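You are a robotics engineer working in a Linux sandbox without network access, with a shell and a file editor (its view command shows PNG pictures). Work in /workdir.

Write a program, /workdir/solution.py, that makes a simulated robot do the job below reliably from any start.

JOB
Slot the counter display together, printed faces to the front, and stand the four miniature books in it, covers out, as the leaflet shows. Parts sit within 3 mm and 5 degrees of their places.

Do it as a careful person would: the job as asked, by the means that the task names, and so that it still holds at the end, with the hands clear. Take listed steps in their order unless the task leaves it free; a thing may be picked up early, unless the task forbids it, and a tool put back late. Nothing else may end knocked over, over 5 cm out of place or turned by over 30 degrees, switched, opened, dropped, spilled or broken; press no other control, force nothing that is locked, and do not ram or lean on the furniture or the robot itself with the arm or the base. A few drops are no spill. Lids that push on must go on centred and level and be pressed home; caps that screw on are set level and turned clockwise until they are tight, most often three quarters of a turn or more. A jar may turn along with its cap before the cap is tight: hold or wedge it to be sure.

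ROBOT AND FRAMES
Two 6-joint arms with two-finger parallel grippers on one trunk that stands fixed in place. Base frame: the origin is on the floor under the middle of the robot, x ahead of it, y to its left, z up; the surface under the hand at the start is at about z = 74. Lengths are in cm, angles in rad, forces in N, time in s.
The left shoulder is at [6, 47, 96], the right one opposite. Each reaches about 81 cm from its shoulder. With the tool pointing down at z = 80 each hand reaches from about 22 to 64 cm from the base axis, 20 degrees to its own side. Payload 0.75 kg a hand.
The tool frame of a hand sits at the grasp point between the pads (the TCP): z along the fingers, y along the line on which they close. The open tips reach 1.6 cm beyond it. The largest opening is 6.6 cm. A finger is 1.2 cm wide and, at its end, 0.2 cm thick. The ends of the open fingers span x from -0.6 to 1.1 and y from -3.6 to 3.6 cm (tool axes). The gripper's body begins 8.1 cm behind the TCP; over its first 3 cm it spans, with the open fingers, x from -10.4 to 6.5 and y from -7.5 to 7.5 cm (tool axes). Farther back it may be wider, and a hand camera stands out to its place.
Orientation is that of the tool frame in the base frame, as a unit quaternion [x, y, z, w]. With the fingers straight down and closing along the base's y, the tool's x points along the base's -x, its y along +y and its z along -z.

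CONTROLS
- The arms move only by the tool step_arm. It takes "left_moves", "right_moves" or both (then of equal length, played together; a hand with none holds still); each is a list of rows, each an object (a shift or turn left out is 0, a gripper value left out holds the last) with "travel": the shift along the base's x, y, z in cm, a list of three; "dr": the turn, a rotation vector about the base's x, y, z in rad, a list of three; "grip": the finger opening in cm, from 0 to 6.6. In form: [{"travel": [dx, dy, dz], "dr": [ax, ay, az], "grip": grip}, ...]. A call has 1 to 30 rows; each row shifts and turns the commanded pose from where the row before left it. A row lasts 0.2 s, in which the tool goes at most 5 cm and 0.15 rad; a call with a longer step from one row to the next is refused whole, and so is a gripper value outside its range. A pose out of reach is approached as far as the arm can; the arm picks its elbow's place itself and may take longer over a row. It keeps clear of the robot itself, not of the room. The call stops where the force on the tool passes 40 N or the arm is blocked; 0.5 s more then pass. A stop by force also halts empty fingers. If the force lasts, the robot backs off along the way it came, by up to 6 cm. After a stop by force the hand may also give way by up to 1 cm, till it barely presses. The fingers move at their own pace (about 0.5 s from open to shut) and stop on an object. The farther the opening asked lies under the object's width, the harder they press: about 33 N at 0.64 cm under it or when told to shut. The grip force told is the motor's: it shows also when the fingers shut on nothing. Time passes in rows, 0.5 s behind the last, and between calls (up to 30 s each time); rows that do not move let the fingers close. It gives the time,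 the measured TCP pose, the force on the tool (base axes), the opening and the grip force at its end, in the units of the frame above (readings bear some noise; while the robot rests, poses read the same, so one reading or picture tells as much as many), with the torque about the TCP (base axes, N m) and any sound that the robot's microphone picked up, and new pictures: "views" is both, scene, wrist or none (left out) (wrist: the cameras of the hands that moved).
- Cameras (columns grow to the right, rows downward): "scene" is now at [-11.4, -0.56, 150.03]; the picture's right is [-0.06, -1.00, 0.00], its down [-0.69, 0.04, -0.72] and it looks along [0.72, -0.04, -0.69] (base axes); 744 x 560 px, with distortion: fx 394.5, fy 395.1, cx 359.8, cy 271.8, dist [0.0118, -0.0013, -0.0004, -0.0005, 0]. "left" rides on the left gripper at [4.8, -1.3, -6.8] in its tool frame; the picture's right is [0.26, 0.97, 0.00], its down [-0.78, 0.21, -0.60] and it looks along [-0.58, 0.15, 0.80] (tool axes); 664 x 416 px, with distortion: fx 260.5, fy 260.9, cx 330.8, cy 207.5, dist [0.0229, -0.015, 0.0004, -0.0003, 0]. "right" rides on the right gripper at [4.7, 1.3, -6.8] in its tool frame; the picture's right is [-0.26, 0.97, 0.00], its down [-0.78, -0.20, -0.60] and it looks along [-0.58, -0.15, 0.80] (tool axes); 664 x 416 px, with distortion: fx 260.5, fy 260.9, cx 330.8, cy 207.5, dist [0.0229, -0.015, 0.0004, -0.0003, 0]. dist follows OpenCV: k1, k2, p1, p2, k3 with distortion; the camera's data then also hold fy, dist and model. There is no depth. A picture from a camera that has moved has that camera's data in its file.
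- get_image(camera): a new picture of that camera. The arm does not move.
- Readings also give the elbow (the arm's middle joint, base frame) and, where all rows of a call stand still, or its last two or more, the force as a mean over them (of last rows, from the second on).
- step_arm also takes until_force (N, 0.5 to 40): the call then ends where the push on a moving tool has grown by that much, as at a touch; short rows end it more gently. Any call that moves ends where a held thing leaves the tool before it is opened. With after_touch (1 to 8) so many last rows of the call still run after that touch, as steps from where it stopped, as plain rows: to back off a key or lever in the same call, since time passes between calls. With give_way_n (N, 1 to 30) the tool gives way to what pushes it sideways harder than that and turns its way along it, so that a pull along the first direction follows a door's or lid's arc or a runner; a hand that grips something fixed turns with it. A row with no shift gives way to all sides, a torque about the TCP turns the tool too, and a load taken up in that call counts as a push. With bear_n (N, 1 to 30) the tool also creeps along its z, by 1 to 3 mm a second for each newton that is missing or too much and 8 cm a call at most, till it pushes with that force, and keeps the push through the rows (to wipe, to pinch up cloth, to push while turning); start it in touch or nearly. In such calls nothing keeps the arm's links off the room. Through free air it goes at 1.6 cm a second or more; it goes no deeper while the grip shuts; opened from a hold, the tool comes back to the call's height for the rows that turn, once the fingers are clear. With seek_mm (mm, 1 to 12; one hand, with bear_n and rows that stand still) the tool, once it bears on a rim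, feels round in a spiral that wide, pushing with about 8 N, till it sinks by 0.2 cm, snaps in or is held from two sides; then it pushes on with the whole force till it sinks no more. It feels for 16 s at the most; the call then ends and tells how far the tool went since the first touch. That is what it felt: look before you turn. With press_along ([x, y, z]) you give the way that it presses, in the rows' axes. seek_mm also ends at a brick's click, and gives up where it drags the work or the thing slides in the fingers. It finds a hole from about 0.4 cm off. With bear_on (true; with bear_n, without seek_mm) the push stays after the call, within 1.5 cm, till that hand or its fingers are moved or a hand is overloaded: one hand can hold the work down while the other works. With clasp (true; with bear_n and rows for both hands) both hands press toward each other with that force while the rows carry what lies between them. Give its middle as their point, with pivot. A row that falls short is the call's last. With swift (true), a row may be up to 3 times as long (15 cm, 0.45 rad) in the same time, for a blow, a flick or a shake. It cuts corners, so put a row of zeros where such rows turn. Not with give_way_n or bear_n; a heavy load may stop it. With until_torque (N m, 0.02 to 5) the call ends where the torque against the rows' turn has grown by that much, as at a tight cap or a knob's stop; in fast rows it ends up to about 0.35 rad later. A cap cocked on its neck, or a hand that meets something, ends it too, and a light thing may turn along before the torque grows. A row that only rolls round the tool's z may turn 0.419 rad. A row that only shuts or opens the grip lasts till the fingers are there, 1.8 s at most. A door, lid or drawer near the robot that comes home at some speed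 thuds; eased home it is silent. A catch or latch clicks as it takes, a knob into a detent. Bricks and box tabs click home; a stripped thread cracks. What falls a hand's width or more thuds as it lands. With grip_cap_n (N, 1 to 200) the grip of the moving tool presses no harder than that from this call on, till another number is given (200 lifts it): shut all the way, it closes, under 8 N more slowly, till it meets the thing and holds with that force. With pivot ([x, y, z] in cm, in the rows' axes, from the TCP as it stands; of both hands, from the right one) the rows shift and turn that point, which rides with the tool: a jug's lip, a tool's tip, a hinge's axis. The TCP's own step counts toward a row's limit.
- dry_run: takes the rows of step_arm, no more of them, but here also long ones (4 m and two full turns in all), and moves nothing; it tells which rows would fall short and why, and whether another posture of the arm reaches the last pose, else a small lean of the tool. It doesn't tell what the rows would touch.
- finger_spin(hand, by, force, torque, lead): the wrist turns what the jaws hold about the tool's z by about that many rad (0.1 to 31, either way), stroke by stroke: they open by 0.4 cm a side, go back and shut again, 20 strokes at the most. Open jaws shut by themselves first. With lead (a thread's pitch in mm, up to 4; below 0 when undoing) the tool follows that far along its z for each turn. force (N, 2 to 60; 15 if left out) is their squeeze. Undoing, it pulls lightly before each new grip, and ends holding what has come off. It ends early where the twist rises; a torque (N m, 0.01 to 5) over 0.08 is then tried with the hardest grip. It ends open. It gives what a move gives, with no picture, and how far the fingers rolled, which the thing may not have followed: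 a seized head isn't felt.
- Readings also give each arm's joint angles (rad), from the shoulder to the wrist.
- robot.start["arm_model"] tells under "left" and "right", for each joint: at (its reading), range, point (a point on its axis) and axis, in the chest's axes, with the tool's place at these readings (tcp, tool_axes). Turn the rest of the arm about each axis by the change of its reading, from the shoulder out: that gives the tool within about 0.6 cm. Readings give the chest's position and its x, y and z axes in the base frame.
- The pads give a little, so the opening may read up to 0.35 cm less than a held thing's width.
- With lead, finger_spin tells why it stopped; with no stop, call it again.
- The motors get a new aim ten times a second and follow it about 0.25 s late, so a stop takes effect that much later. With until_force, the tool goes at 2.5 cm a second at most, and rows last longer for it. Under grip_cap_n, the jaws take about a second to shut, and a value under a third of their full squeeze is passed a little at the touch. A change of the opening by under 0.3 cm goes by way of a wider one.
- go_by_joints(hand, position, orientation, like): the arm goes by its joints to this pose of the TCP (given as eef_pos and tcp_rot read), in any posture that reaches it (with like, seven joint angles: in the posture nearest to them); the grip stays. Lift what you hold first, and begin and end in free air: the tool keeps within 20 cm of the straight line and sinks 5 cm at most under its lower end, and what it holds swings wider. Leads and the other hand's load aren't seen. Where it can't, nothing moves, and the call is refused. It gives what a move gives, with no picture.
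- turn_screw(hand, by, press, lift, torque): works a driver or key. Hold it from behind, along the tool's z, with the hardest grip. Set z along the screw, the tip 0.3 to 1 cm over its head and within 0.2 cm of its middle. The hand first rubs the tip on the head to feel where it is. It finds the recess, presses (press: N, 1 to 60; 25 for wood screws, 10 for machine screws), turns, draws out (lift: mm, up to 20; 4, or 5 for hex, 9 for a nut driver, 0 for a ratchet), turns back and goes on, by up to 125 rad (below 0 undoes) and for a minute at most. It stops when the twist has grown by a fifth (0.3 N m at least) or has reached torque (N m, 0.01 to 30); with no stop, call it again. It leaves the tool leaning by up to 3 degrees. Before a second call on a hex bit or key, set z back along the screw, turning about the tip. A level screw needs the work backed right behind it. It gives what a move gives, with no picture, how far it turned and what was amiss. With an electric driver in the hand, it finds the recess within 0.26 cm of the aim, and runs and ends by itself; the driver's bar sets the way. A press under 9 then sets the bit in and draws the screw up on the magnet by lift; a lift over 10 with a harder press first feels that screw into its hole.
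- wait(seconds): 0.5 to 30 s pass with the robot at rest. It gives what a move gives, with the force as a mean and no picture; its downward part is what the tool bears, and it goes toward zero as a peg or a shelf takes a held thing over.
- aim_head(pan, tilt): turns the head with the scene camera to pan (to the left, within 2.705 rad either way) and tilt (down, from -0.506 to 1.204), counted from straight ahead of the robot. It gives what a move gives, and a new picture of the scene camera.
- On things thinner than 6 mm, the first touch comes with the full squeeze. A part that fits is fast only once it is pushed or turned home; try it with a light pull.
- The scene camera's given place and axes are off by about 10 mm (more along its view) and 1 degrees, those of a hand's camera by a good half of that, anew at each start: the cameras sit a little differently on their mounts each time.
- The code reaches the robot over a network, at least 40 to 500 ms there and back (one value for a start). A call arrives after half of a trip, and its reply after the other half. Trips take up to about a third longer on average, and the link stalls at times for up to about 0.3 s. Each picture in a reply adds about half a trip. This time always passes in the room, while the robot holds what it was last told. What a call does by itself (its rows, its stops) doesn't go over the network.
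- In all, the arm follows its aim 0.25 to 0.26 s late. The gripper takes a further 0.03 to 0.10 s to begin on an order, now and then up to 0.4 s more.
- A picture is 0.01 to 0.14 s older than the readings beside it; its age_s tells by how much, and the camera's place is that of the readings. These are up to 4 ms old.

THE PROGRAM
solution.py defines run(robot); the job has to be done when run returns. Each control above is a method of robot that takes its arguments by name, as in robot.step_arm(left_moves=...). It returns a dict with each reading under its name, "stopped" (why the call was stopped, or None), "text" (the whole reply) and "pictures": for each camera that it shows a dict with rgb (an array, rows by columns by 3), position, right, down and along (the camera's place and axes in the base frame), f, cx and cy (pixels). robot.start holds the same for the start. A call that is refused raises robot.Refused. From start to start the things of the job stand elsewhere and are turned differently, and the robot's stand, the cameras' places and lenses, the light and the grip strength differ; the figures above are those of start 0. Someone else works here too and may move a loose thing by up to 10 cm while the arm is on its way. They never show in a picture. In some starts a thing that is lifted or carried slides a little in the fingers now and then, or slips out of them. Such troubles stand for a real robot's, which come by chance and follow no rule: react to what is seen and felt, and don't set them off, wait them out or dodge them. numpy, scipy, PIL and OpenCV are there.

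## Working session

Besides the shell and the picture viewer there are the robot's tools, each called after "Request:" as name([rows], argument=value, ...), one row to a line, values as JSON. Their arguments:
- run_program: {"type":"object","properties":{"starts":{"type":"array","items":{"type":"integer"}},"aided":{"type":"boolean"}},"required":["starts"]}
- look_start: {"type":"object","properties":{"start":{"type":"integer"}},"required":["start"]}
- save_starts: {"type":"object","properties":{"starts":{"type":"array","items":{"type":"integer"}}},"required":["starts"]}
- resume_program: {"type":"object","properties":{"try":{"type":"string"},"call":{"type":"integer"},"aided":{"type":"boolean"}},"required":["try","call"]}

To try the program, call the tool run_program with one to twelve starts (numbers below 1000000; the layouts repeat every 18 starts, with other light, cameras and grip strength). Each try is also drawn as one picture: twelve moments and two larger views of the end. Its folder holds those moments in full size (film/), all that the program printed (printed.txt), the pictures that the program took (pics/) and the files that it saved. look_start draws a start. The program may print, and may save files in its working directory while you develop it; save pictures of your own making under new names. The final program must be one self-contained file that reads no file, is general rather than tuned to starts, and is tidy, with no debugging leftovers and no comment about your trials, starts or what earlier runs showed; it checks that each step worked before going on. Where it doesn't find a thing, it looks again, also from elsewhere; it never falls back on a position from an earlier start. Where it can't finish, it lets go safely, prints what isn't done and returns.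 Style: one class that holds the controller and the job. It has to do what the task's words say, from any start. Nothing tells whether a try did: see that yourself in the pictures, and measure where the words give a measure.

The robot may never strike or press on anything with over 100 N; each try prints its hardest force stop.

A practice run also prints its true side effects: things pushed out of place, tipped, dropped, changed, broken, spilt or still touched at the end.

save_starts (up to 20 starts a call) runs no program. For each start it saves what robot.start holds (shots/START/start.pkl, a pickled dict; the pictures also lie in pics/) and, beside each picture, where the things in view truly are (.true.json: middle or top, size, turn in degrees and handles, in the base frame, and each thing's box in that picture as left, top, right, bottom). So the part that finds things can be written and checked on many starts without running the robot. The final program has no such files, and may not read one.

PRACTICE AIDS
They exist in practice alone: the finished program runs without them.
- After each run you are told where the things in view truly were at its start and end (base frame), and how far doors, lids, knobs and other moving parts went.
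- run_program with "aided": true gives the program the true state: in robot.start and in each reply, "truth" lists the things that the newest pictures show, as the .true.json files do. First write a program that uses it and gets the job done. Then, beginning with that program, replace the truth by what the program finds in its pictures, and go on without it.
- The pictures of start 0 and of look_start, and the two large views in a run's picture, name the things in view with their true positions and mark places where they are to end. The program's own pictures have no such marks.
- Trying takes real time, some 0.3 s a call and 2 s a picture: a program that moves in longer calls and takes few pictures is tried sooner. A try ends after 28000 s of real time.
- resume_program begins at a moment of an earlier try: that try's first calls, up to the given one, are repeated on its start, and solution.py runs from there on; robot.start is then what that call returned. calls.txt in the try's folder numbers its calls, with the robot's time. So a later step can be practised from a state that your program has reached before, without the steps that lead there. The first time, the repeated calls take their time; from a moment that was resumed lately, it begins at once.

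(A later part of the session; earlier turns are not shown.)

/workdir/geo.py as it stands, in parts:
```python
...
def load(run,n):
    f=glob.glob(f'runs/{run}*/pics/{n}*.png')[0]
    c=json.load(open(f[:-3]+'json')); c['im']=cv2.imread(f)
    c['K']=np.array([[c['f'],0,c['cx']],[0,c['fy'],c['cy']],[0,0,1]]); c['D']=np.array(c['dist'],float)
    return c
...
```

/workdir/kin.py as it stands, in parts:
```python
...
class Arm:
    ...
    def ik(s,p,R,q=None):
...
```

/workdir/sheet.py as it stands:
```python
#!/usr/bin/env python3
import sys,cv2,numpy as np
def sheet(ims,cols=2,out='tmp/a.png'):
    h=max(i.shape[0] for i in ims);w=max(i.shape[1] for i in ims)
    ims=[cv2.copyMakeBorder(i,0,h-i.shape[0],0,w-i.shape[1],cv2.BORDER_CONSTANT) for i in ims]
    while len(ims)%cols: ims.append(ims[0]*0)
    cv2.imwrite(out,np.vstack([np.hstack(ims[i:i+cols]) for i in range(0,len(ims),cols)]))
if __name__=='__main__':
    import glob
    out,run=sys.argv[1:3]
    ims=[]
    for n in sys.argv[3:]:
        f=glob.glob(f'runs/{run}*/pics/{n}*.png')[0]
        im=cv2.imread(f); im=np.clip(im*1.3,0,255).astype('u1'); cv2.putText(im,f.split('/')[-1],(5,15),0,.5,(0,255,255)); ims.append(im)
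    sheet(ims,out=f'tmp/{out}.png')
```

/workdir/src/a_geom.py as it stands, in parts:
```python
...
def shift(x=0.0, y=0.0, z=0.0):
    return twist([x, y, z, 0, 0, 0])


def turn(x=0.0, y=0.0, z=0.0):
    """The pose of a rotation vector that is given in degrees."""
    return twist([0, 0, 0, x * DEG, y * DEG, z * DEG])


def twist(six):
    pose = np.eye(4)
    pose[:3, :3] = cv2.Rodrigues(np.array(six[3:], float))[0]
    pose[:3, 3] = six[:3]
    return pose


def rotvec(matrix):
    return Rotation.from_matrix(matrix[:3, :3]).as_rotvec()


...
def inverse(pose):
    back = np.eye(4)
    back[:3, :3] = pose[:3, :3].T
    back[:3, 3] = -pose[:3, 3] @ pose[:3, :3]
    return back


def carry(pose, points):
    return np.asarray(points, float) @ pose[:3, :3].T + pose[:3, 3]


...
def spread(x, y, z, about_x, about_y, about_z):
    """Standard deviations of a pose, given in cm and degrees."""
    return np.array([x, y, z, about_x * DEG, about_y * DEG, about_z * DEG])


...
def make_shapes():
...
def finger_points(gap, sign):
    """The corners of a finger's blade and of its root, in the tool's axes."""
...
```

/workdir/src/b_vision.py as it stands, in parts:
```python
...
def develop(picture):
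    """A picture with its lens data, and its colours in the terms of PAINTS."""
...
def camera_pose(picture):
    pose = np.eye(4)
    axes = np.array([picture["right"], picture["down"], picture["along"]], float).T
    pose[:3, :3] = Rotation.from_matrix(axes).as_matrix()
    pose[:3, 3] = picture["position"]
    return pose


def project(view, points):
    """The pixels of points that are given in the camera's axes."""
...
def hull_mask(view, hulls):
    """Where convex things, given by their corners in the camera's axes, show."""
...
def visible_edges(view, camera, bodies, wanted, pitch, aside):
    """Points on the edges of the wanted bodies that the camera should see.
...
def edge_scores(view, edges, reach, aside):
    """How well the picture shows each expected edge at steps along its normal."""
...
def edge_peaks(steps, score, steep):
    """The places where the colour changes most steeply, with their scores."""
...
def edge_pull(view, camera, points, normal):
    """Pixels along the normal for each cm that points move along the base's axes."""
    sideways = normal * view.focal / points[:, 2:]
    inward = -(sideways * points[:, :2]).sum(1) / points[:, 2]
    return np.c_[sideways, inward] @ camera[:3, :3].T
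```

```bash
cd /workdir && cat > src/c_fit.py <<'EOF'


# ---------------------------------------------------------------- fitting

def frame(pose, parent=None, shape=None):
    return Record(pose=pose, parent=parent, shape=shape)


def lineage(frames, name):
    return [] if name is None else [name] + lineage(frames, frames[name].parent)


def placed(frames, name):
    """The pose of a frame in the base's axes."""
    return np.eye(4) if name is None else placed(frames, frames[name].parent) @ frames[name].pose


def attach(frames, name, parent):
    frames[name].pose = inverse(placed(frames, parent)) @ placed(frames, name)
    frames[name].parent = parent


def measure(frames, view, wanted, free, doubt, pitch):
    """Looks for the edges of the wanted things in one picture.

    doubt is a square root of the covariance of the free frames.  The result
    tells how each edge point moves with those frames and what lies beside it."""
    camera = placed(frames, view.camera)
    names = [name for name in frames if frames[name].shape]
    bodies = [(frames[name].shape, inverse(camera) @ placed(frames, name)) for name in names]
    edges = visible_edges(view, camera, bodies, [names.index(name) for name in wanted], pitch, view.aside)
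    if not len(edges.body):
        return None
    pull, spots = edge_pull(view, camera, edges.points, edges.normal), carry(camera, edges.points)
    slopes = [np.zeros((len(pull), 0))]
    for name in free:
        pose = placed(frames, name)
        moved = np.array([name in lineage(frames, other) for other in names], float)[edges.body]
        moved -= name in lineage(frames, view.camera)
        both = [pull, np.cross(spots - pose[:3, 3], pull)]
        slopes += [part @ pose[:3, :3] * moved[:, None] for part in both]
    slopes = np.hstack(slopes)
    reach = np.clip(2.5 * np.percentile(np.linalg.norm(slopes @ doubt, axis=1), 90) + 3, 4, 70)
    steps, score, steep = edge_scores(view, edges, reach, view.aside)
    places, worth = edge_peaks(steps, score, steep)
    line = np.concatenate([bodies[number][0].line[edges.index[edges.body == number]] + 1000 * number
                           for number in dict.fromkeys(edges.body)])
    _, line, count = np.unique(line, return_inverse=True, return_counts=True)
    return Record(name=np.array(names)[edges.body], slopes=slopes, steps=steps, score=score, places=places,
                  worth=worth, weight=1 / np.sqrt(1 + count[line] / 4), edges=edges, view=view)


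def rough_step(sights, offset, doubt, random):
    """Searches by ever narrower sampling for the step that puts most edges on edges."""
    slopes = [(sight.slopes @ doubt).astype(np.float32) for sight in sights]
    _, sizes, modes = np.linalg.svd(np.vstack(slopes), full_matrices=False)
    modes = modes[sizes / np.sqrt(sum(map(len, slopes))) > 0.25]
    if not len(modes):
        return np.zeros(len(offset))
    slopes = [part @ modes.T.astype(np.float32) for part in slopes]
    mean, root = np.zeros(len(modes)), np.eye(len(modes)) * 1.2
    for _ in range(9):
        draws = mean + random.standard_normal((700, len(modes))) @ root.T
        draws[0] = mean
        merit = -0.5 * ((draws + offset @ modes.T) ** 2).sum(1)
        for sight, part in zip(sights, slopes):
            stride = sight.steps[1] - sight.steps[0]
            blur = np.clip(0.3 * np.median(np.linalg.norm(part @ root, axis=1)), 0.5, 5) / stride
            wide = cv2.dilate(sight.score.astype(np.float32), np.ones((1, 2 * int(blur) + 1)))
            wide = cv2.GaussianBlur(wide, (6 * int(blur) + 3, 1), blur)
            columns = (part @ draws.T.astype(np.float32) - sight.steps[0]) / stride
            rows = np.broadcast_to(np.arange(len(part))[:, None], columns.shape)
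            merit += sight.weight @ cv2.remap(wide, columns.astype(np.float32), rows.astype(np.float32), cv2.INTER_LINEAR)
        best = draws[np.argsort(-merit)[:35]]
        mean = best[:12].mean(0)
        root = np.linalg.cholesky(0.85 * np.cov(best.T).reshape(len(modes), -1) + 0.15 * root @ root.T)
    return doubt @ modes.T @ mean


def fine_step(sights, offset, sigma, widths):
    """The least-squares step onto the nearest edges, and its covariance."""
    slopes, places, worth, weight = (np.concatenate([getattr(sight, key) for sight in sights])
                                     for key in ("slopes", "places", "worth", "weight"))
    slopes = slopes * sigma
    step = np.zeros(len(sigma))
    for width in widths:
        share = worth * np.exp(-0.5 * ((places - (slopes @ step)[:, None]) / width) ** 2)
        share /= share.sum(1, keepdims=True) + 0.08
        trust = (share * worth).sum(1) * weight ** 2 / (0.6 * width) ** 2
        aim = (share * places).sum(1) / (share.sum(1) + 1e-9)
        normal = slopes.T @ (slopes * trust[:, None]) + np.eye(len(sigma))
        step = np.linalg.solve(normal, slopes.T @ (trust * aim) - offset)
    return step * sigma, np.linalg.inv(normal) * np.outer(sigma, sigma)


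def fit(frames, views, wanted, free, rough=(1.0, 0.4), pitch=7):
    """Moves the free frames till the wanted things lie on their edges in the pictures.

    free gives each frame's standard deviations about its own axes.  The result
    tells for each thing how many edge points should show, and what share does."""
    sigma = np.concatenate([np.maximum(free[name], 1e-6) for name in free])
    first = {name: frames[name].pose for name in free}
    moved, covariance = np.zeros(len(sigma)), np.diag(sigma ** 2)
    random = np.random.default_rng(0)
    stages = list(rough) + [(2.0, 1.6, 1.3, 1.1), (1.2, 1.0, 0.8, 0.8), (0.8, 0.7, 0.7)]
    for stage in stages:
        doubt = np.diag(sigma) * (stage if np.isscalar(stage) else 0)
        sights = [measure(frames, view, wanted, free, doubt, pitch * (1.5 if np.isscalar(stage) else 1)) for view in views]
        sights = [sight for sight in sights if sight]
        if not sights:
            return Record(count=dict.fromkeys(wanted, 0), share=dict.fromkeys(wanted, 0.0), sigma=dict(free), sights=[])
        if np.isscalar(stage):
            step = rough_step(sights, moved / sigma * stage, doubt, random)
        else:
            step, covariance = fine_step(sights, moved / sigma, sigma, stage)
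        moved += step
        for name, six in zip(free, moved.reshape(-1, 6)):
            frames[name].pose = first[name] @ twist(six)
    name = np.concatenate([sight.name for sight in sights])
    found = np.concatenate([(sight.worth * (np.abs(sight.places - (sight.slopes @ step)[:, None]) < 1.3)).max(1)
                            for sight in sights])
    return Record(count={key: int((name == key).sum()) for key in wanted},
                  share={key: float(np.minimum(found[name == key] / 0.4, 1).sum() / max((name == key).sum(), 1)) for key in wanted},
                  sigma=dict(zip(free, np.sqrt(np.diag(covariance)).reshape(-1, 6))), sights=sights)
EOF
cat > dev.py <<'EOF'
import glob,pickle,json,time,sys
exec(''.join(open(f).read() for f in sorted(glob.glob('/workdir/src/[a-f]_*.py'))))
from sheet import sheet
np.set_printoptions(precision=2,suppress=True,linewidth=170)
SH=make_shapes()
NAMES={'display plinth':'plinth','front lip':'lip','middle panel':'middle','back panel':'back','card step':'step','header sign':'header','side panel holder':'side holder','cross panel holder':'cross holder'}
def truth_frames(things):
    fr={};sides=[]
    for t in things:
        n=t['name']
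        if 'book' in n: k=n.split()[0]; yaw=t['yaw']+90
        elif n=='side panel': k='right side' if 'left side' in fr else 'left side'; yaw=t['yaw']+90
        elif n in NAMES: k=NAMES[n]; yaw=t['yaw']
        else: continue
        fr[k]=frame(shift(*t['centre'])@turn(z=yaw)@shift(z=-t['size'][2]/2),None,SH[k])
    return fr
def overlay(view,frames,res=None,zoom=2,box=None,wanted=None):
    im=np.clip(view.rgb[...,::-1]*1.3,0,255).astype('u1')
    im[view.hidden>0]=im[view.hidden>0]*0.7+np.array([50,0,0])
    s=measure(frames,view,wanted or [n for n in frames if frames[n].shape],{},np.zeros((0,0)),4)
    x0,y0,x1,y1=box or (0,0,*view.size)
    im=cv2.resize(im[y0:y1,x0:x1],None,fx=zoom,fy=zoom,interpolation=cv2.INTER_CUBIC)
    if s:
        px=(project(view,s.edges.points)-[x0,y0]+.5)*zoom-.5
        f=(s.worth*(np.abs(s.places)<1.3)).max(1)
        for p,w in zip(px,f):
            cv2.circle(im,tuple(np.round(p*16).astype(int)),14,(0,255,0) if w>.3 else (0,255,255) if w>.1 else (0,0,255),-1,shift=4,lineType=cv2.LINE_AA)
    return im
def tool_pose(d,h):
    T=np.eye(4);T[:3,:3]=Rotation.from_quat(d[h+'_tcp_rot']).as_matrix();T[:3,3]=d[h+'_eef_pos'];return T
EOF
cat > t1.py <<'EOF'
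from dev import *
L=pickle.load(open('runs/005_start8/log.pkl','rb'))
m,E=pickle.load(open('tmp/fing.pkl','rb'))
th=json.load(open('shots/8/pics/000_scene.true.json'))['things']
ims=[]
for d in L:
  for h,p in d['pictures'].items():
    if h=='scene': continue
    fr=truth_frames(th)
    v=develop(p);v.camera=h+' eye';v.aside=2.0
    T=tool_pose(d,h); M=inverse(T)@camera_pose(p); e=E['8'+h]
    M[:3,:3]=cv2.Rodrigues(e[3:])[0]@M[:3,:3]; M[:3,3]+=e[:3]
    fr[h]=frame(T); fr[h+' eye']=frame(M,h)
    v.hidden=hull_mask(v,[carry(inverse(M),q) for s in(1,-1) for q in finger_points(d[h+'_finger_gap'],s)])
    t=time.time()
    W=[n for n in fr if fr[n].shape]
    r=fit(fr,[v],W,{h:spread(.6,.6,.6,3,3,3)})
    err=fr[h].pose[:3,3]-T[:3,3]
    print(h,round(time.time()-t,2),T[:3,3],err,rotvec(inverse(T)@fr[h].pose)/DEG,{k:(r.count[k],round(r.share[k],2)) for k in W if r.count[k]>20})
    ims.append(overlay(v,fr,zoom=1.5))
sheet(ims[:4],out='tmp/a.png');sheet(ims[4:8],out='tmp/b.png');sheet(ims[8:],out='tmp/c.png')
EOF
python3 t1.py
```

```text
left 0.54 [37.69  6.29 92.03] [-0.06 -0.11  0.05] [ 0.04 -0.32 -1.  ] {'plinth': (244, 0.73), 'middle': (45, 0.76), 'back': (111, 0.56), 'red': (42, 0.95), 'green': (45, 0.74), 'yellow': (65, 0.76), 'blue': (89, 0.84), 'cross holder': (41, 0.69), 'side holder': (100, 0.75)}
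left 0.31 [41.73  6.15 83.97] [-0.13 -0.09  0.04] [ 0.15 -0.33 -0.82] {'plinth': (434, 0.77), 'blue': (71, 0.66), 'side holder': (103, 0.93)}
left 0.28 [46.03  6.73 81.39] [-0.14 -0.03  0.02] [ 0.27 -0.49 -0.9 ] {'plinth': (313, 0.74), 'blue': (24, 0.1), 'side holder': (137, 0.77)}
left 0.4 [43.56  7.27 82.32] [-0.01  0.1   0.02] [-0.14 -0.26 -1.11] {'plinth': (388, 0.67), 'lip': (30, 0.54), 'middle': (86, 0.5), 'back': (46, 0.07), 'step': (50, 0.78), 'header': (52, 0.36), 'cross holder': (112, 0.66), 'side holder': (59, 0.58)}
left 0.41 [33.76  2.43 81.51] [-0.21 -0.08 -0.1 ] [ 0.26 -0.59 -0.83] {'plinth': (230, 0.7), 'middle': (53, 0.8), 'back': (109, 0.59), 'cross holder': (33, 0.83), 'side holder': (54, 0.82)}
left 0.39 [36.02 23.95 99.93] [-0.16 -0.18  0.21] [-0.05 -0.37 -0.91] {'plinth': (202, 0.61), 'left side': (76, 0.47), 'right side': (55, 0.53), 'red': (33, 1.0), 'green': (43, 0.95), 'yellow': (36, 0.72), 'blue': (44, 0.98), 'side holder': (115, 0.85)}
left 0.34 [49.84 24.18 98.05] [0.18 0.84 0.23] [ 3.18  0.73 -0.52] {'plinth': (62, 0.44), 'left side': (104, 0.78), 'right side': (103, 0.82), 'red': (32, 0.79), 'green': (29, 0.74), 'yellow': (42, 0.76), 'side holder': (115, 0.43)}
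left 0.65 [55.68 34.12 96.07] [0.16 0.05 0.11] [ 0.12  0.09 -1.03] {'plinth': (90, 0.86), 'left side': (117, 0.51), 'right side': (126, 0.81), 'lip': (25, 0.48), 'middle': (45, 0.61), 'back': (44, 0.13), 'step': (35, 0.76), 'header': (47, 0.23), 'red': (34, 0.82), 'green': (25, 0.84), 'yellow': (47, 0.96), 'cross holder': (105, 0.65), 'side holder': (205, 0.64)}
right 0.58 [ 35.85 -27.23  96.04] [-0.24  0.12  0.33] [-2.    1.85  2.74] {'plinth': (179, 0.89), 'lip': (88, 0.81), 'middle': (132, 0.95), 'back': (215, 0.82), 'step': (80, 0.95), 'header': (92, 0.91), 'cross holder': (181, 0.68)}
right 0.45 [ 45.5  -27.13  89.95] [-0.11  0.01  0.25] [-2.27  1.55  2.89] {'plinth': (98, 0.86), 'lip': (61, 0.56), 'middle': (159, 0.84), 'back': (149, 0.85), 'step': (102, 0.99), 'header': (104, 0.72), 'cross holder': (140, 0.7)}
right 0.58 [ 49.62 -41.87  93.23] [ 0.09 -0.06  0.14] [-1.61 -2.35  2.52] {'plinth': (58, 0.79), 'left side': (21, 1.0), 'right side': (32, 0.62), 'lip': (39, 0.5), 'middle': (158, 0.85), 'back': (170, 0.5), 'step': (37, 0.94), 'header': (84, 0.64), 'red': (28, 0.84), 'green': (22, 0.82), 'cross holder': (179, 0.48), 'side holder': (56, 0.48)}
```

View /workdir/tmp/a.png

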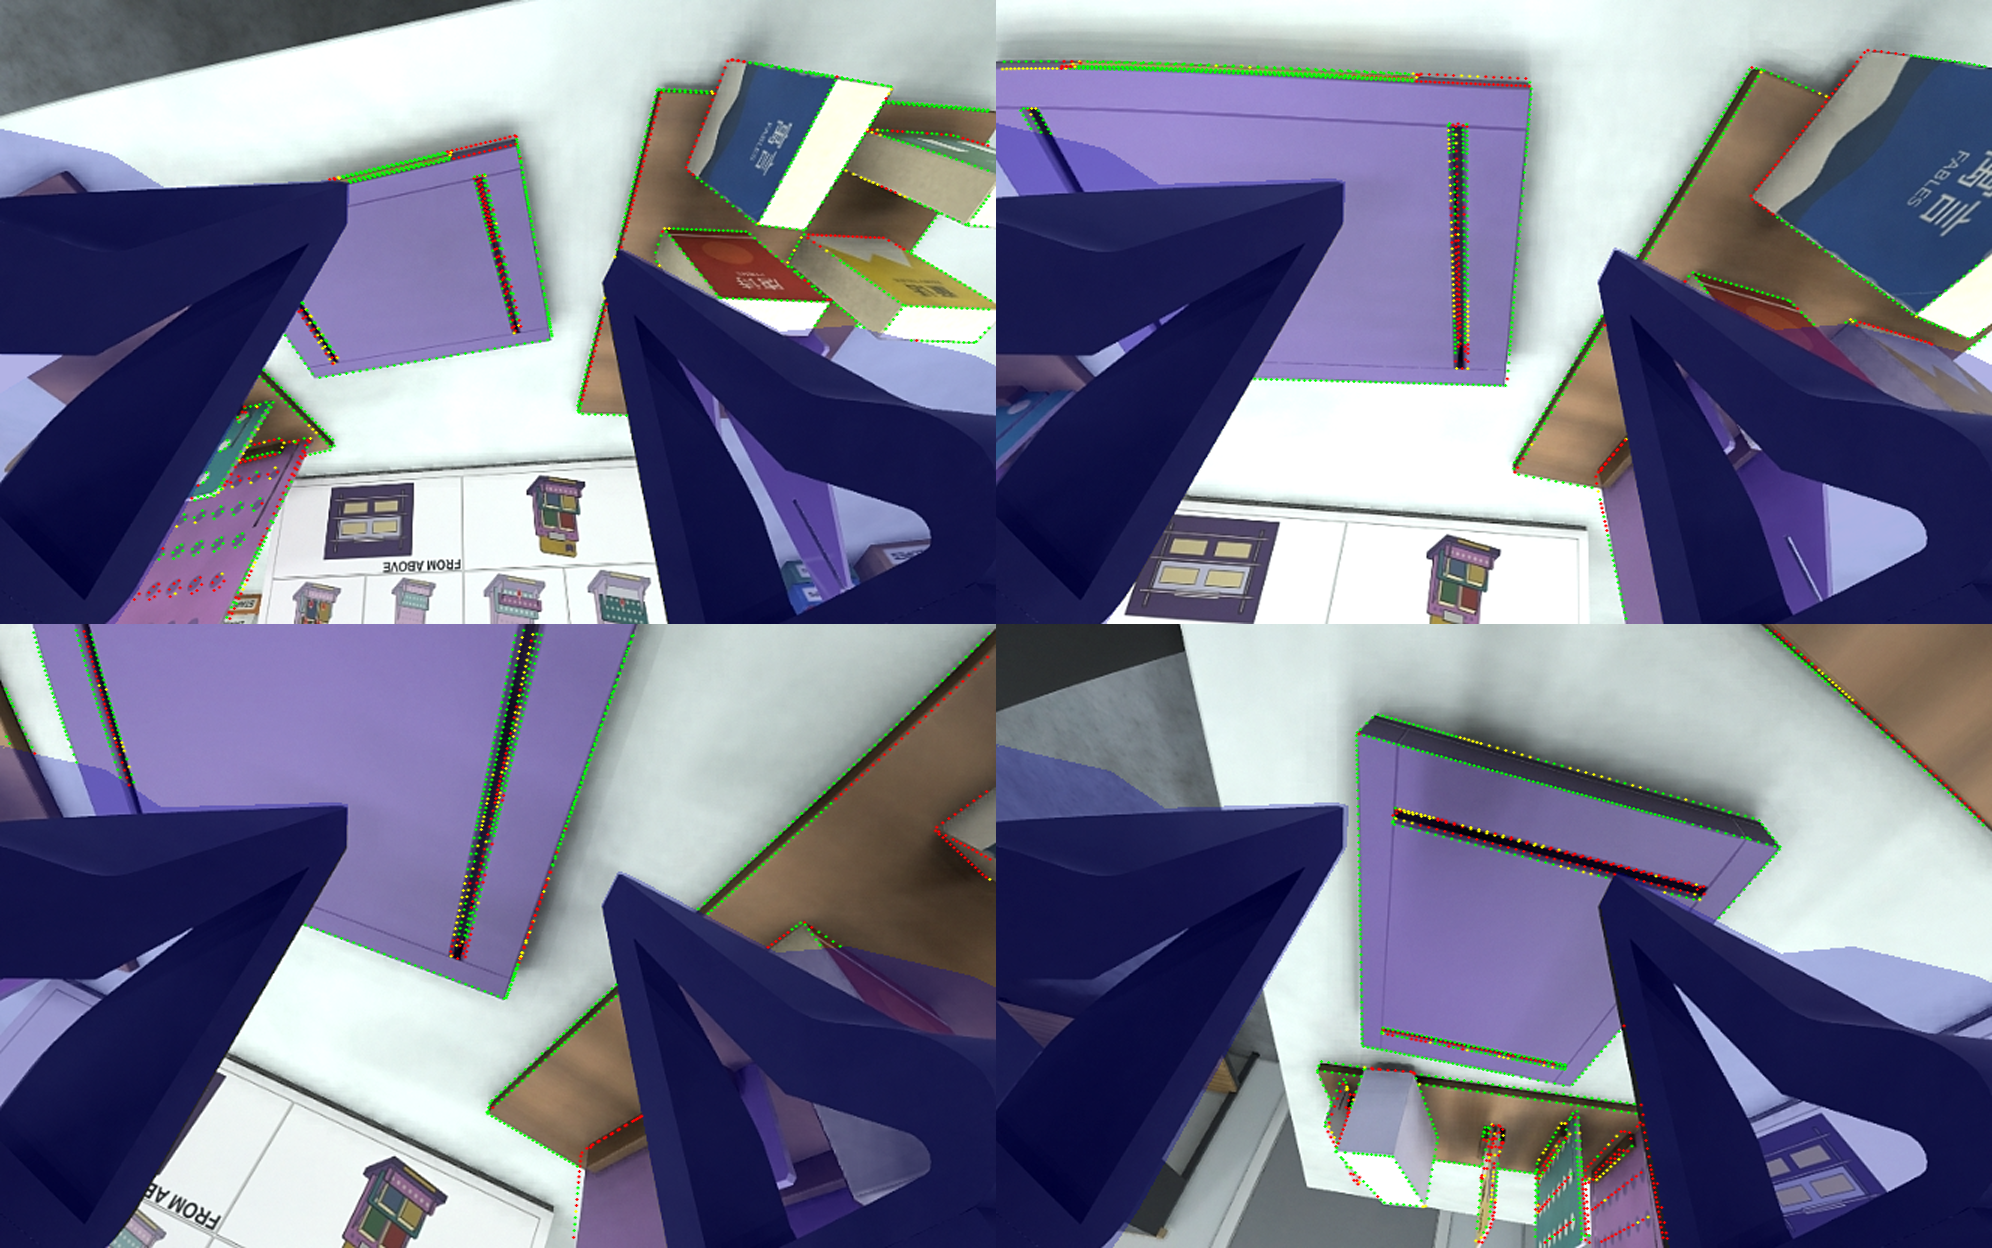

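View /workdir/tmp/b.png

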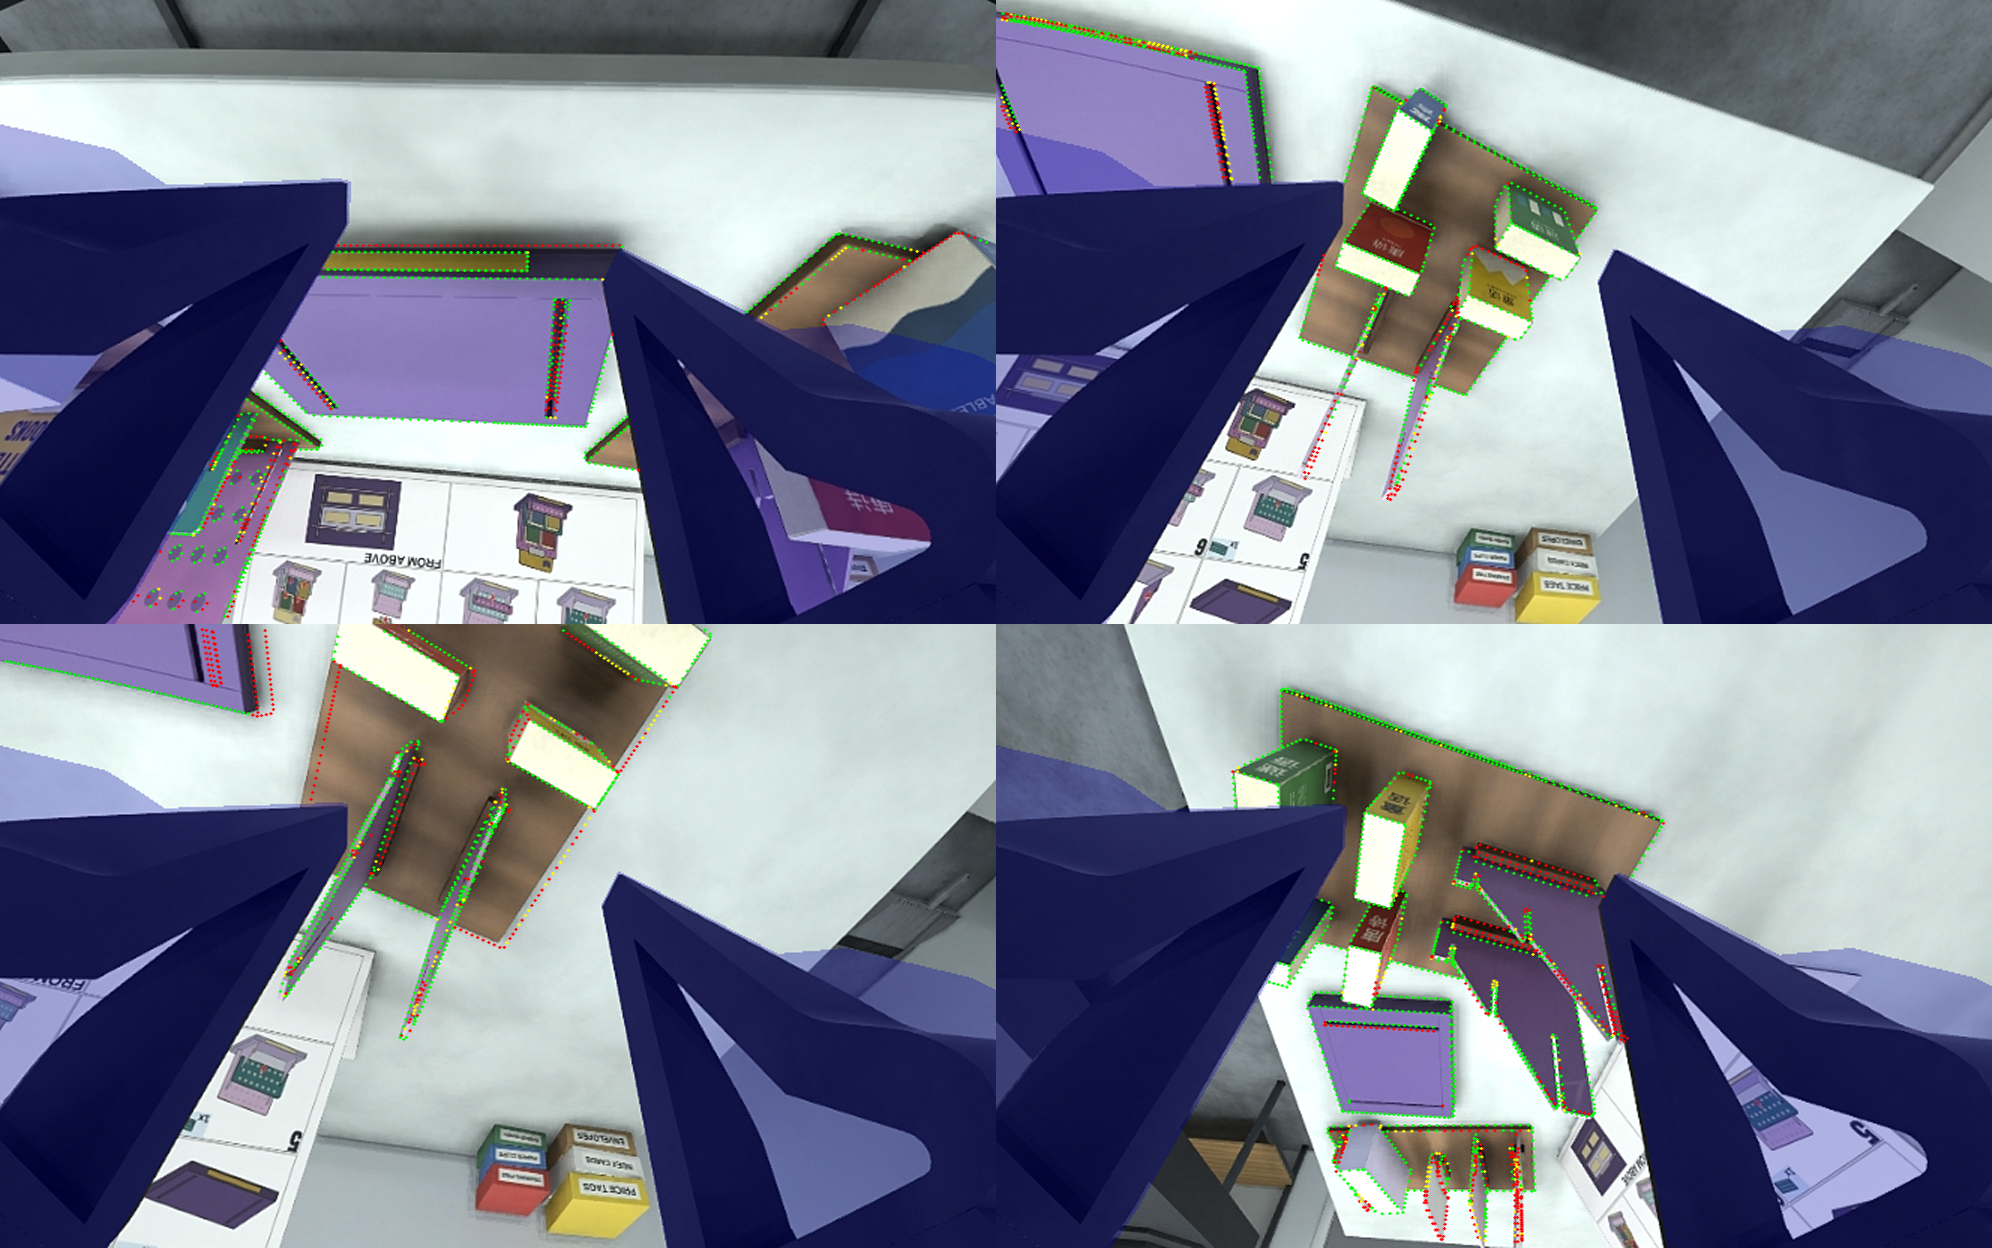

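View /workdir/tmp/c.png

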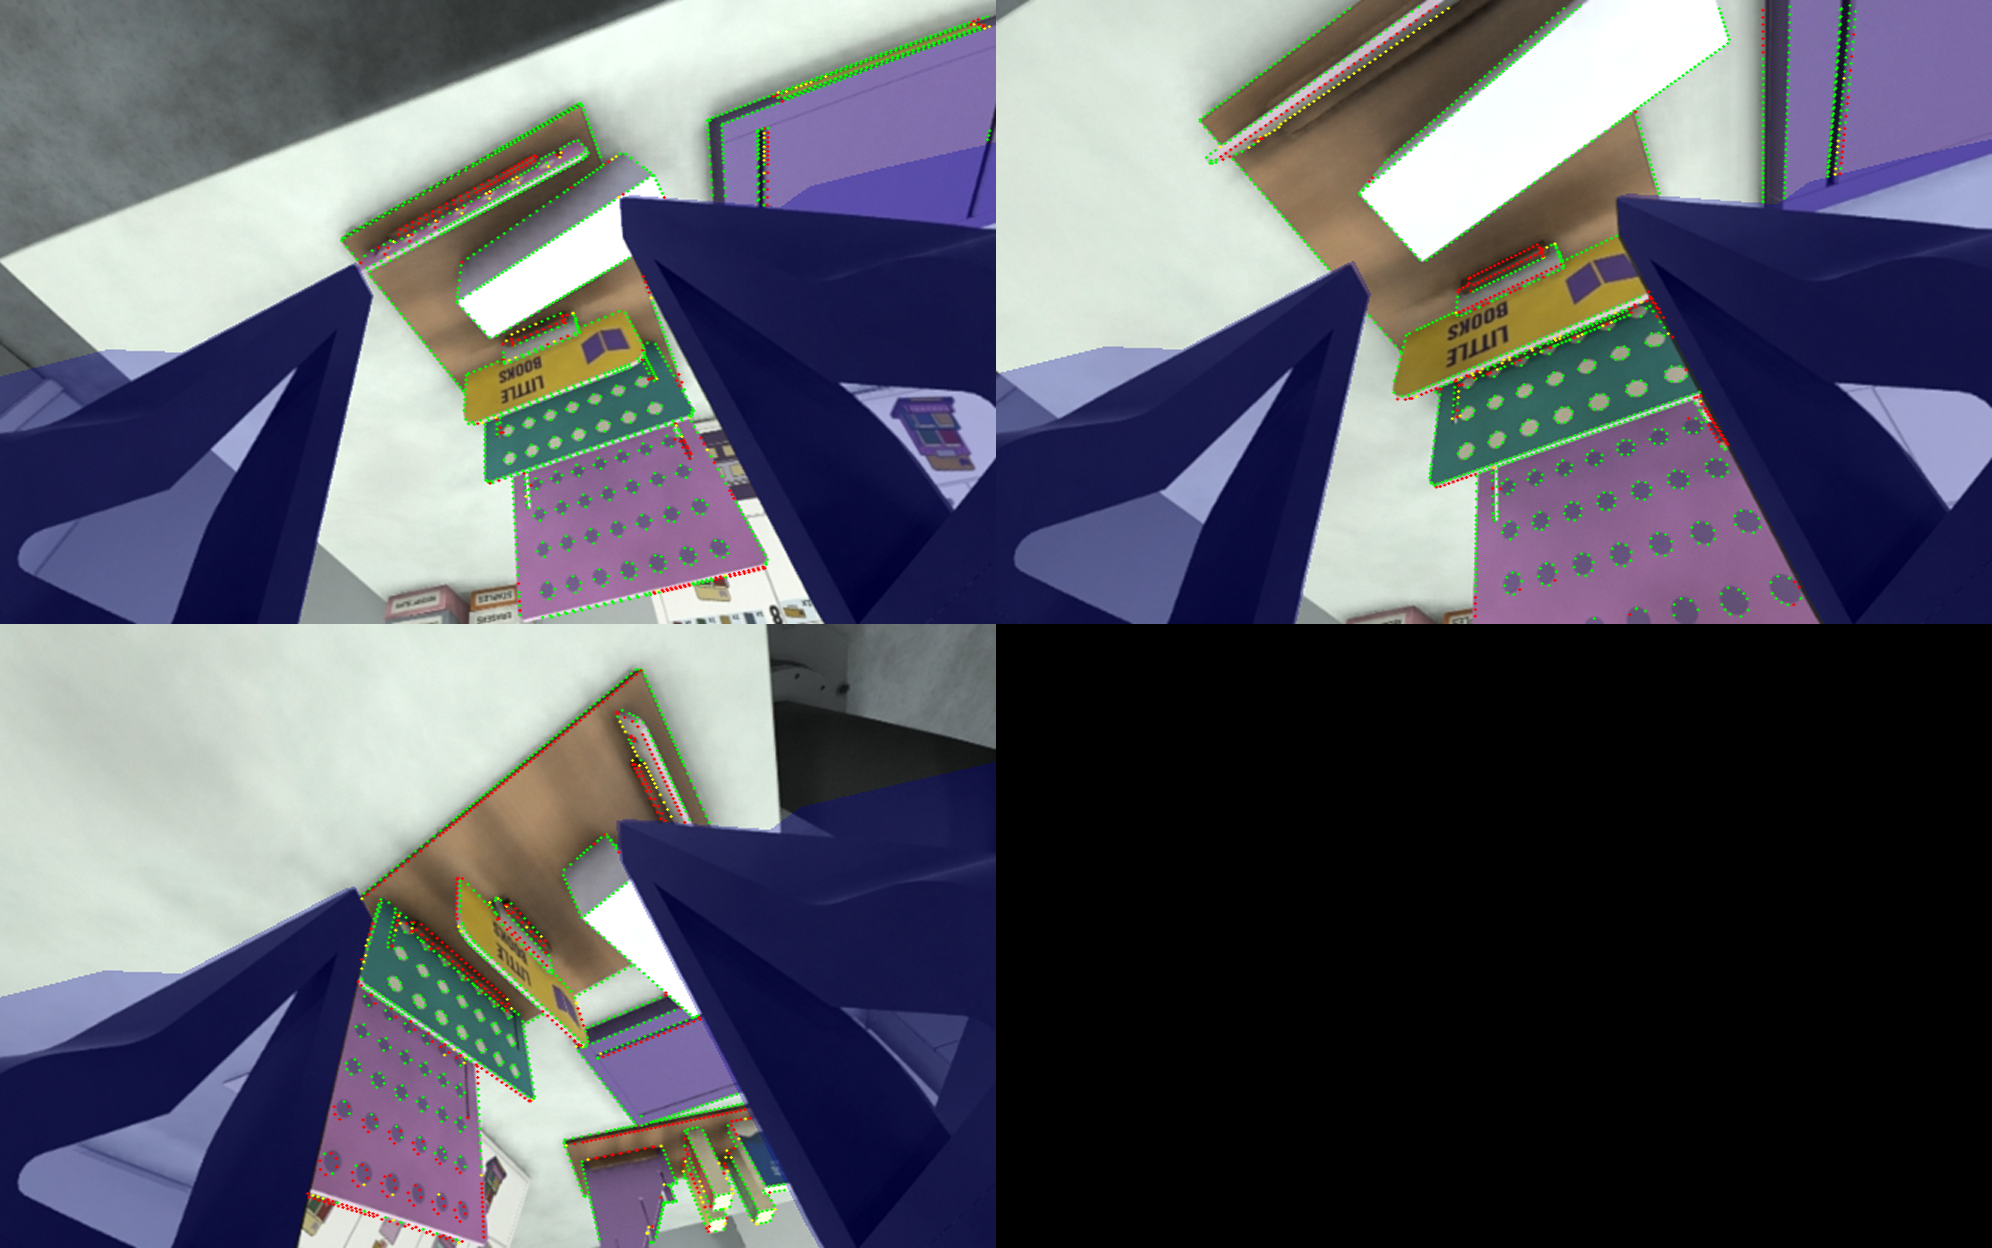

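```bash
cd /workdir && cat > t2.py <<'EOF'
import pickle,numpy as np
from kin import *
np.set_printoptions(precision=1,suppress=True,linewidth=170)
s=8
st=pickle.load(open(f'shots/{s}/start.pkl','rb'))
L=pickle.load(open(f'runs/005_start{s}/log.pkl','rb'))
h='left'
A=Arm(st['arm_model'][h])
pq=pc=None
for i,d in enumerate(L[:62]):
    q0=np.array(d[h+'_joint angles'])[[0,1,3,4,5,6]]
    q,_=A.ik(np.array(d[h+'_eef_pos']),Rot.from_quat(d[h+'_tcp_rot']).as_matrix(),q0)
    c,_=A.ik(*d['cmd'][h],q0)
    if pq is not None: print(i,d['tag'],'%.1f'%d['time'],'dc',(c-pc)*1e3,'dq',(q0-pq)*1e3,'lag',(c-q)*1e3)
    pq,pc=q0,c
EOF
python3 t2.py | sed 's/  */ /g'
```

```text
1 3.9 dc [-129. -21.2 98.3 -2.1 -77.2 -129.2] dq [-126. -5. 94. 0. -71. -124.] lag [ -1.7 -15.1 4.7 -2.7 -6.4 -3.9]
2 pl 6.3 dc [ -33. 266.2 -70.9 1.5 -211. -463.4] dq [ -38. 241. -49. 10. -217. -475.] lag [ 3.4 10.5 -17.4 -12.1 -1.4 6.6]
3 pl 8.4 dc [ -57.9 180.9 -56.7 0.1 -124.2 203.9] dq [ -56. 180. -52. -5. -136. 201.] lag [ 0.2 11.5 -22.7 -5.9 11.1 9.6]
4 pl 10.6 dc [-126.7 5.7 119.7 233.2 -288.3 -63.5] dq [-131. 2. 115. 229. -286. -52.] lag [ 3.2 16.4 -18.6 -1. 10. -3. ]
5 pl 14.9 dc [ 49.2 -61.1 -4.5 -94.9 109.9 -1465. ] dq [ 42. -14. -26. -74. 148. -1477.] lag [ 12.7 -31.9 2.1 -23.1 -28.3 10.6]
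6 pl 18.7 dc [ 313.1 -87.6 252. -383.9 -211.1 1814.8] dq [ 321. -123. 279. -398. -258. 1810.] lag [ 4.1 5.1 -26.4 -11.3 19.3 17.8]
7 21.2 dc [ 0. -171.1 -262.2 48.3 423.2 -105.4] dq [ 0. -150. -271. 46. 433. -100.] lag [ 4.8 -18.3 -14.4 -6.9 9.8 8.8]
8 24.2 dc [-431.8 -414. 519.8 197.3 69.5 -202.5] dq [-431. -431. 507. 195. 75. -200.] lag [ 3. -1.6 -0.3 -7.3 2.3 8.4]
9 26.7 dc [-172.3 424.3 -559.5 -0.1 135.4 -172.3] dq [-175. 412. -545. 4. 131. -175.] lag [ 5. 10.8 -16.2 -8. 7.3 11.4]
10 31.3 dc [ -227.1 89.3 -84.3 -1.2 -5.6 -1972.4] dq [ -226. 119. -134. 1. 56. -1970.] lag [ 5.3 -18.8 34.3 -11.9 -53.7 9.5]
11 35.4 dc [ 399.5 -529.1 529.3 1.3 0.4 2144.7] dq [ 398. -536. 549. 2. -48. 2140.] lag [ 5.6 -11. 13.3 -10.8 -6.6 12.1]
12 small 36.6 dc [-1.6 2.7 -3.3 -0. 0.7 -1.6] dq [ 1. 0. 0. -2. 6. 5.] lag [ 3.6 -8.3 10.4 -8.8 -10.5 6. ]
13 small 37.7 dc [-1.6 2.7 -3.4 -0. 0.7 -1.6] dq [ 0. 0. 0. -1. 0. 0.] lag [ 1.8 -5.3 6.7 -8.8 -9.8 6.2]
14 small 38.9 dc [-1.6 2.7 -3.4 -0. 0.7 -1.6] dq [0. 0. 0. 0. 0. 0.] lag [ 0.3 -2.7 3.7 -8.8 -9.4 4.6]
15 small 40.0 dc [-1.6 2.7 -3.4 -0. 0.7 -1.6] dq [-1. -2. 0. 0. 0. -4.] lag [ 0.3 -0.5 1.6 -8.8 -9.5 4.7]
16 small 41.2 dc [-1.6 2.7 -3.4 -0. 0.7 -1.6] dq [-2. 2. -3. 0. 0. -1.] lag [ 0. 4. -0.8 -8. -7.2 4.4]
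17 small 42.4 dc [-1.6 2.7 -3.4 -0. 0.7 -1.6] dq [-2. 0. 0. 0. -2. -2.] lag [ 1.3 5.7 -3.6 -9.6 -4.9 5.8]
18 small 43.5 dc [-1.6 2.7 -3.4 -0. 0.7 -1.6] dq [-2. 0. -4. 0. 0. 0.] lag [-0.4 7.1 -2.1 -8.4 -6.2 4. ]
19 small 44.6 dc [-1.6 2.7 -3.4 -0. 0.8 -1.6] dq [-1. 0. -1. 0. 0. -4.] lag [ 0.6 8.8 -4.3 -8.4 -5.8 4.9]
20 small 45.8 dc [-2.1 -2. 2.6 -0. -0.6 -2.1] dq [-6. 0. 0. 0. 0. -5.] lag [ 2.4 6.3 -1.1 -8.4 -6.5 6.7]
21 small 46.9 dc [-2.1 -2. 2.6 -0. -0.6 -2.1] dq [ 0. 2. -2. 0. 0. 0.] lag [ 0.4 4.1 2.1 -8.4 -7.5 4.8]
22 small 48.0 dc [-2.1 -2. 2.5 -0. -0.6 -2.1] dq [0. 0. 0. 0. 0. 0.] lag [-1.5 1.8 5. -8.4 -8.1 4.8]
23 small 49.2 dc [-2.1 -2. 2.5 -0. -0.5 -2.1] dq [-1. 0. 0. 0. 0. -3.] lag [-0.2 0.2 7.8 -8.4 -9.2 6.1]
24 small 50.3 dc [-2.1 -2. 2.5 -0. -0.5 -2.1] dq [-4. 0. 0. 0. 0. -2.] lag [ 0.5 -1.7 9.2 -8.4 -8.8 6.8]
25 small 51.4 dc [-2.1 -2. 2.5 -0. -0.5 -2.1] dq [-2. 0. 2. 0. 0. -4.] lag [ 0.4 -3.8 12.5 -8.4 -10. 6.8]
26 small 52.6 dc [-2.1 -2. 2.5 -0. -0.5 -2.1] dq [-3. 0. 1. 0. 0. -1.] lag [ 1.3 -5.5 13. -8.4 -8.9 5.7]
27 small 53.7 dc [-2.1 -2. 2.5 -0. -0.5 -2.1] dq [ 0. -2. 2. 0. 0. -2.] lag [ 0.5 -6. 10.6 -9.5 -7.6 5. ]
28 small 54.8 dc [-0. -0.2 -3.1 0. 3.3 0. ] dq [-4. 0. 2. 0. 0. -2.] lag [ 4.1 -5.7 6.6 -9.5 -3.9 8.6]
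29 small 56.0 dc [-0. -0.2 -3.1 0. 3.3 0. ] dq [0. 0. 0. 0. 3. 0.] lag [ 4. -5.6 3.1 -9.1 -3.3 8.4]
30 small 57.1 dc [-0. -0.1 -3.2 0. 3.3 0. ] dq [0. 0. 0. 0. 4. 0.] lag [ 3.7 -6.3 2. -9.7 -5.9 8.1]
31 small 58.2 dc [ 0. -0.1 -3.2 0. 3.3 0. ] dq [ 0. 0. -2. 0. 0. 0.] lag [ 3.7 -6.4 -0.6 -9.7 -3.2 8.1]
32 small 59.4 dc [-0. -0.1 -3.2 0. 3.3 0. ] dq [ 0. 0. -2. 0. 5. 0.] lag [ 3.3 -5.2 -3.5 -8.1 -2.7 7.6]
33 small 60.5 dc [ 0. -0.1 -3.2 0. 3.3 0. ] dq [ 0. -2. -1. 0. 2. 0.] lag [ 3.8 -5.6 -5. -9.3 -2.5 8.2]
34 small 61.6 dc [-0. -0.1 -3.2 0. 3.3 0. ] dq [-1. 0. -4. 0. 5. 0.] lag [ 4.4 -5.4 -3.6 -9.3 -4.1 8.7]
35 small 62.8 dc [ 0. -0.1 -3.2 0. 3.3 0. ] dq [ 0. 0. -3. 0. 0. 0.] lag [ 4.3 -5. -3.3 -8.1 -3. 8.5]
36 small 63.9 dc [ 1.5 -2.7 3.4 0. -0.7 1.5] dq [0. 0. 0. 0. 4. 0.] lag [ 6.5 -7.9 1.6 -9.3 -6.7 10.8]
37 small 65.0 dc [ 1.5 -2.7 3.4 0. -0.7 1.5] dq [ 0. 0. -2. 0. 0. 0.] lag [ 7.7 -11. 4.9 -9.3 -6.9 11.9]
38 small 66.2 dc [ 1.6 -2.7 3.4 0. -0.7 1.6] dq [0. 0. 2. 0. 0. 0.] lag [ 9.3 -13.3 8. -9.3 -7.8 13.5]
39 small 67.3 dc [ 1.6 -2.7 3.4 0. -0.7 1.6] dq [ 1. -1. 0. 0. 0. 2.] lag [ 8.6 -14.7 10.2 -8.1 -6.9 12.8]
40 small 68.4 dc [ 1.6 -2.7 3.4 0. -0.7 1.6] dq [ 2. -4. 0. 0. 0. 2.] lag [ 8.7 -14.1 14.7 -8.6 -9.2 12.8]
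41 small 69.6 dc [ 1.6 -2.7 3.4 0. -0.7 1.6] dq [ 2. -2. 1. 0. 0. 1.] lag [ 8.7 -15.7 17.1 -8.6 -9.9 12.9]
42 small 70.7 dc [ 1.6 -2.7 3.4 0. -0.7 1.6] dq [ 2. -3. 6. 0. -2. 0.] lag [ 9.3 -14. 12.8 -9.8 -9. 13.6]
43 small 71.8 dc [ 1.6 -2.7 3.4 0. -0.7 1.6] dq [1. 0. 1. 0. 0. 2.] lag [ 9.6 -16.2 14.9 -9.8 -8.9 13.9]
44 small 73.0 dc [ 2.2 2. -2.5 0. 0.5 2.2] dq [ 4. -4. 2. 0. 0. 4.] lag [ 7.4 -11.6 10.5 -8.7 -7.4 11.6]
45 small 74.1 dc [ 2.1 2. -2.5 0. 0.5 2.1] dq [0. 0. 0. 0. 0. 0.] lag [ 9. -9.2 7.9 -8.7 -7.2 13.2]
46 small 75.2 dc [ 2.1 2. -2.5 0. 0.5 2.1] dq [0. 0. 0. 0. 0. 0.] lag [11. -7. 5.3 -8.7 -6.9 15.2]
47 small 76.4 dc [ 2.1 2. -2.5 0. 0.5 2.1] dq [5. 0. 0. 0. 0. 5.] lag [ 9.3 -5.2 3.4 -8.7 -6.8 13.5]
48 small 77.5 dc [ 2.1 2. -2.5 0. 0.5 2.1] dq [2. 0. 0. 0. 0. 3.] lag [ 9.6 -2.3 1.1 -10.3 -6.2 13.8]
49 small 78.7 dc [ 2.1 2. -2.5 0. 0.5 2.1] dq [0. 0. 0. 0. 0. 0.] lag [10.9 0.6 -1.8 -9.2 -4.5 15.1]
50 small 79.8 dc [ 2.1 2. -2.6 0. 0.5 2.1] dq [5. 0. 0. 0. 0. 4.] lag [ 9.1 2. -3.2 -9.2 -4.4 13.3]
51 small 80.9 dc [ 2.1 2. -2.6 0. 0.5 2.1] dq [ 2. -1. -2. 0. 0. 3.] lag [ 8.8 4.7 -6.3 -9.2 -4. 13. ]
52 small 82.0 dc [-0. 0.1 3.2 -0. -3.3 -0. ] dq [0. 0. 0. 0. 0. 0.] lag [ 7.9 5.2 -2.6 -8. -6.6 10.1]
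53 small 83.2 dc [ 0. 0.1 3.2 -0. -3.3 -0. ] dq [ 0. 1. 0. 0. -4. 0.] lag [ 9.8 3.8 3.5 -11.2 -8.9 14.1]
54 small 84.3 dc [ 0. 0.1 3.2 -0. -3.3 -0. ] dq [ 0. 0. -1. 0. -3. 0.] lag [ 8.3 3.7 7. -8.8 -9.1 12.5]
55 small 85.5 dc [-0. 0.1 3.2 -0. -3.3 -0. ] dq [ 0. 0. 1. 0. -2. 0.] lag [ 8.1 4.1 8.9 -9.2 -8.5 12.4]
56 small 86.6 dc [ 0. 0.1 3.2 -0. -3.3 -0. ] dq [ 0. 0. 0. 0. -3. 0.] lag [ 7.3 3.9 12.1 -8. -10. 11.6]
57 small 87.7 dc [ 0. 0.1 3.1 -0. -3.3 -0. ] dq [ 0. 0. 0. 0. -2. 0.] lag [ 8.1 4.3 13.5 -9.6 -10.7 12.4]
58 small 88.9 dc [-0. 0.2 3.1 -0. -3.3 -0. ] dq [ 0. 0. 6. 0. -4. 0.] lag [ 8.1 3.9 13.1 -9.6 -9.8 12.4]
59 small 90.0 dc [ 0. 0.2 3.1 -0. -3.3 -0. ] dq [ 0. 0. 3. 0. -5. 0.] lag [ 7.7 3.5 13.2 -8. -10.7 12. ]
60 92.5 dc [-570.8 -451.9 333.9 -0.4 118.3 -570.7] dq [-573. -431. 321. 5. 119. -572.] lag [ 10.9 -16. 24.9 -14.1 -10. 11.9]
61 95.3 dc [-0. 0. -0. 0. 0. -0.] dq [-1. -3. 2. 2. 3. -2.] lag [ 12.4 -14.6 23.7 -16.4 -14.1 15.2]
```

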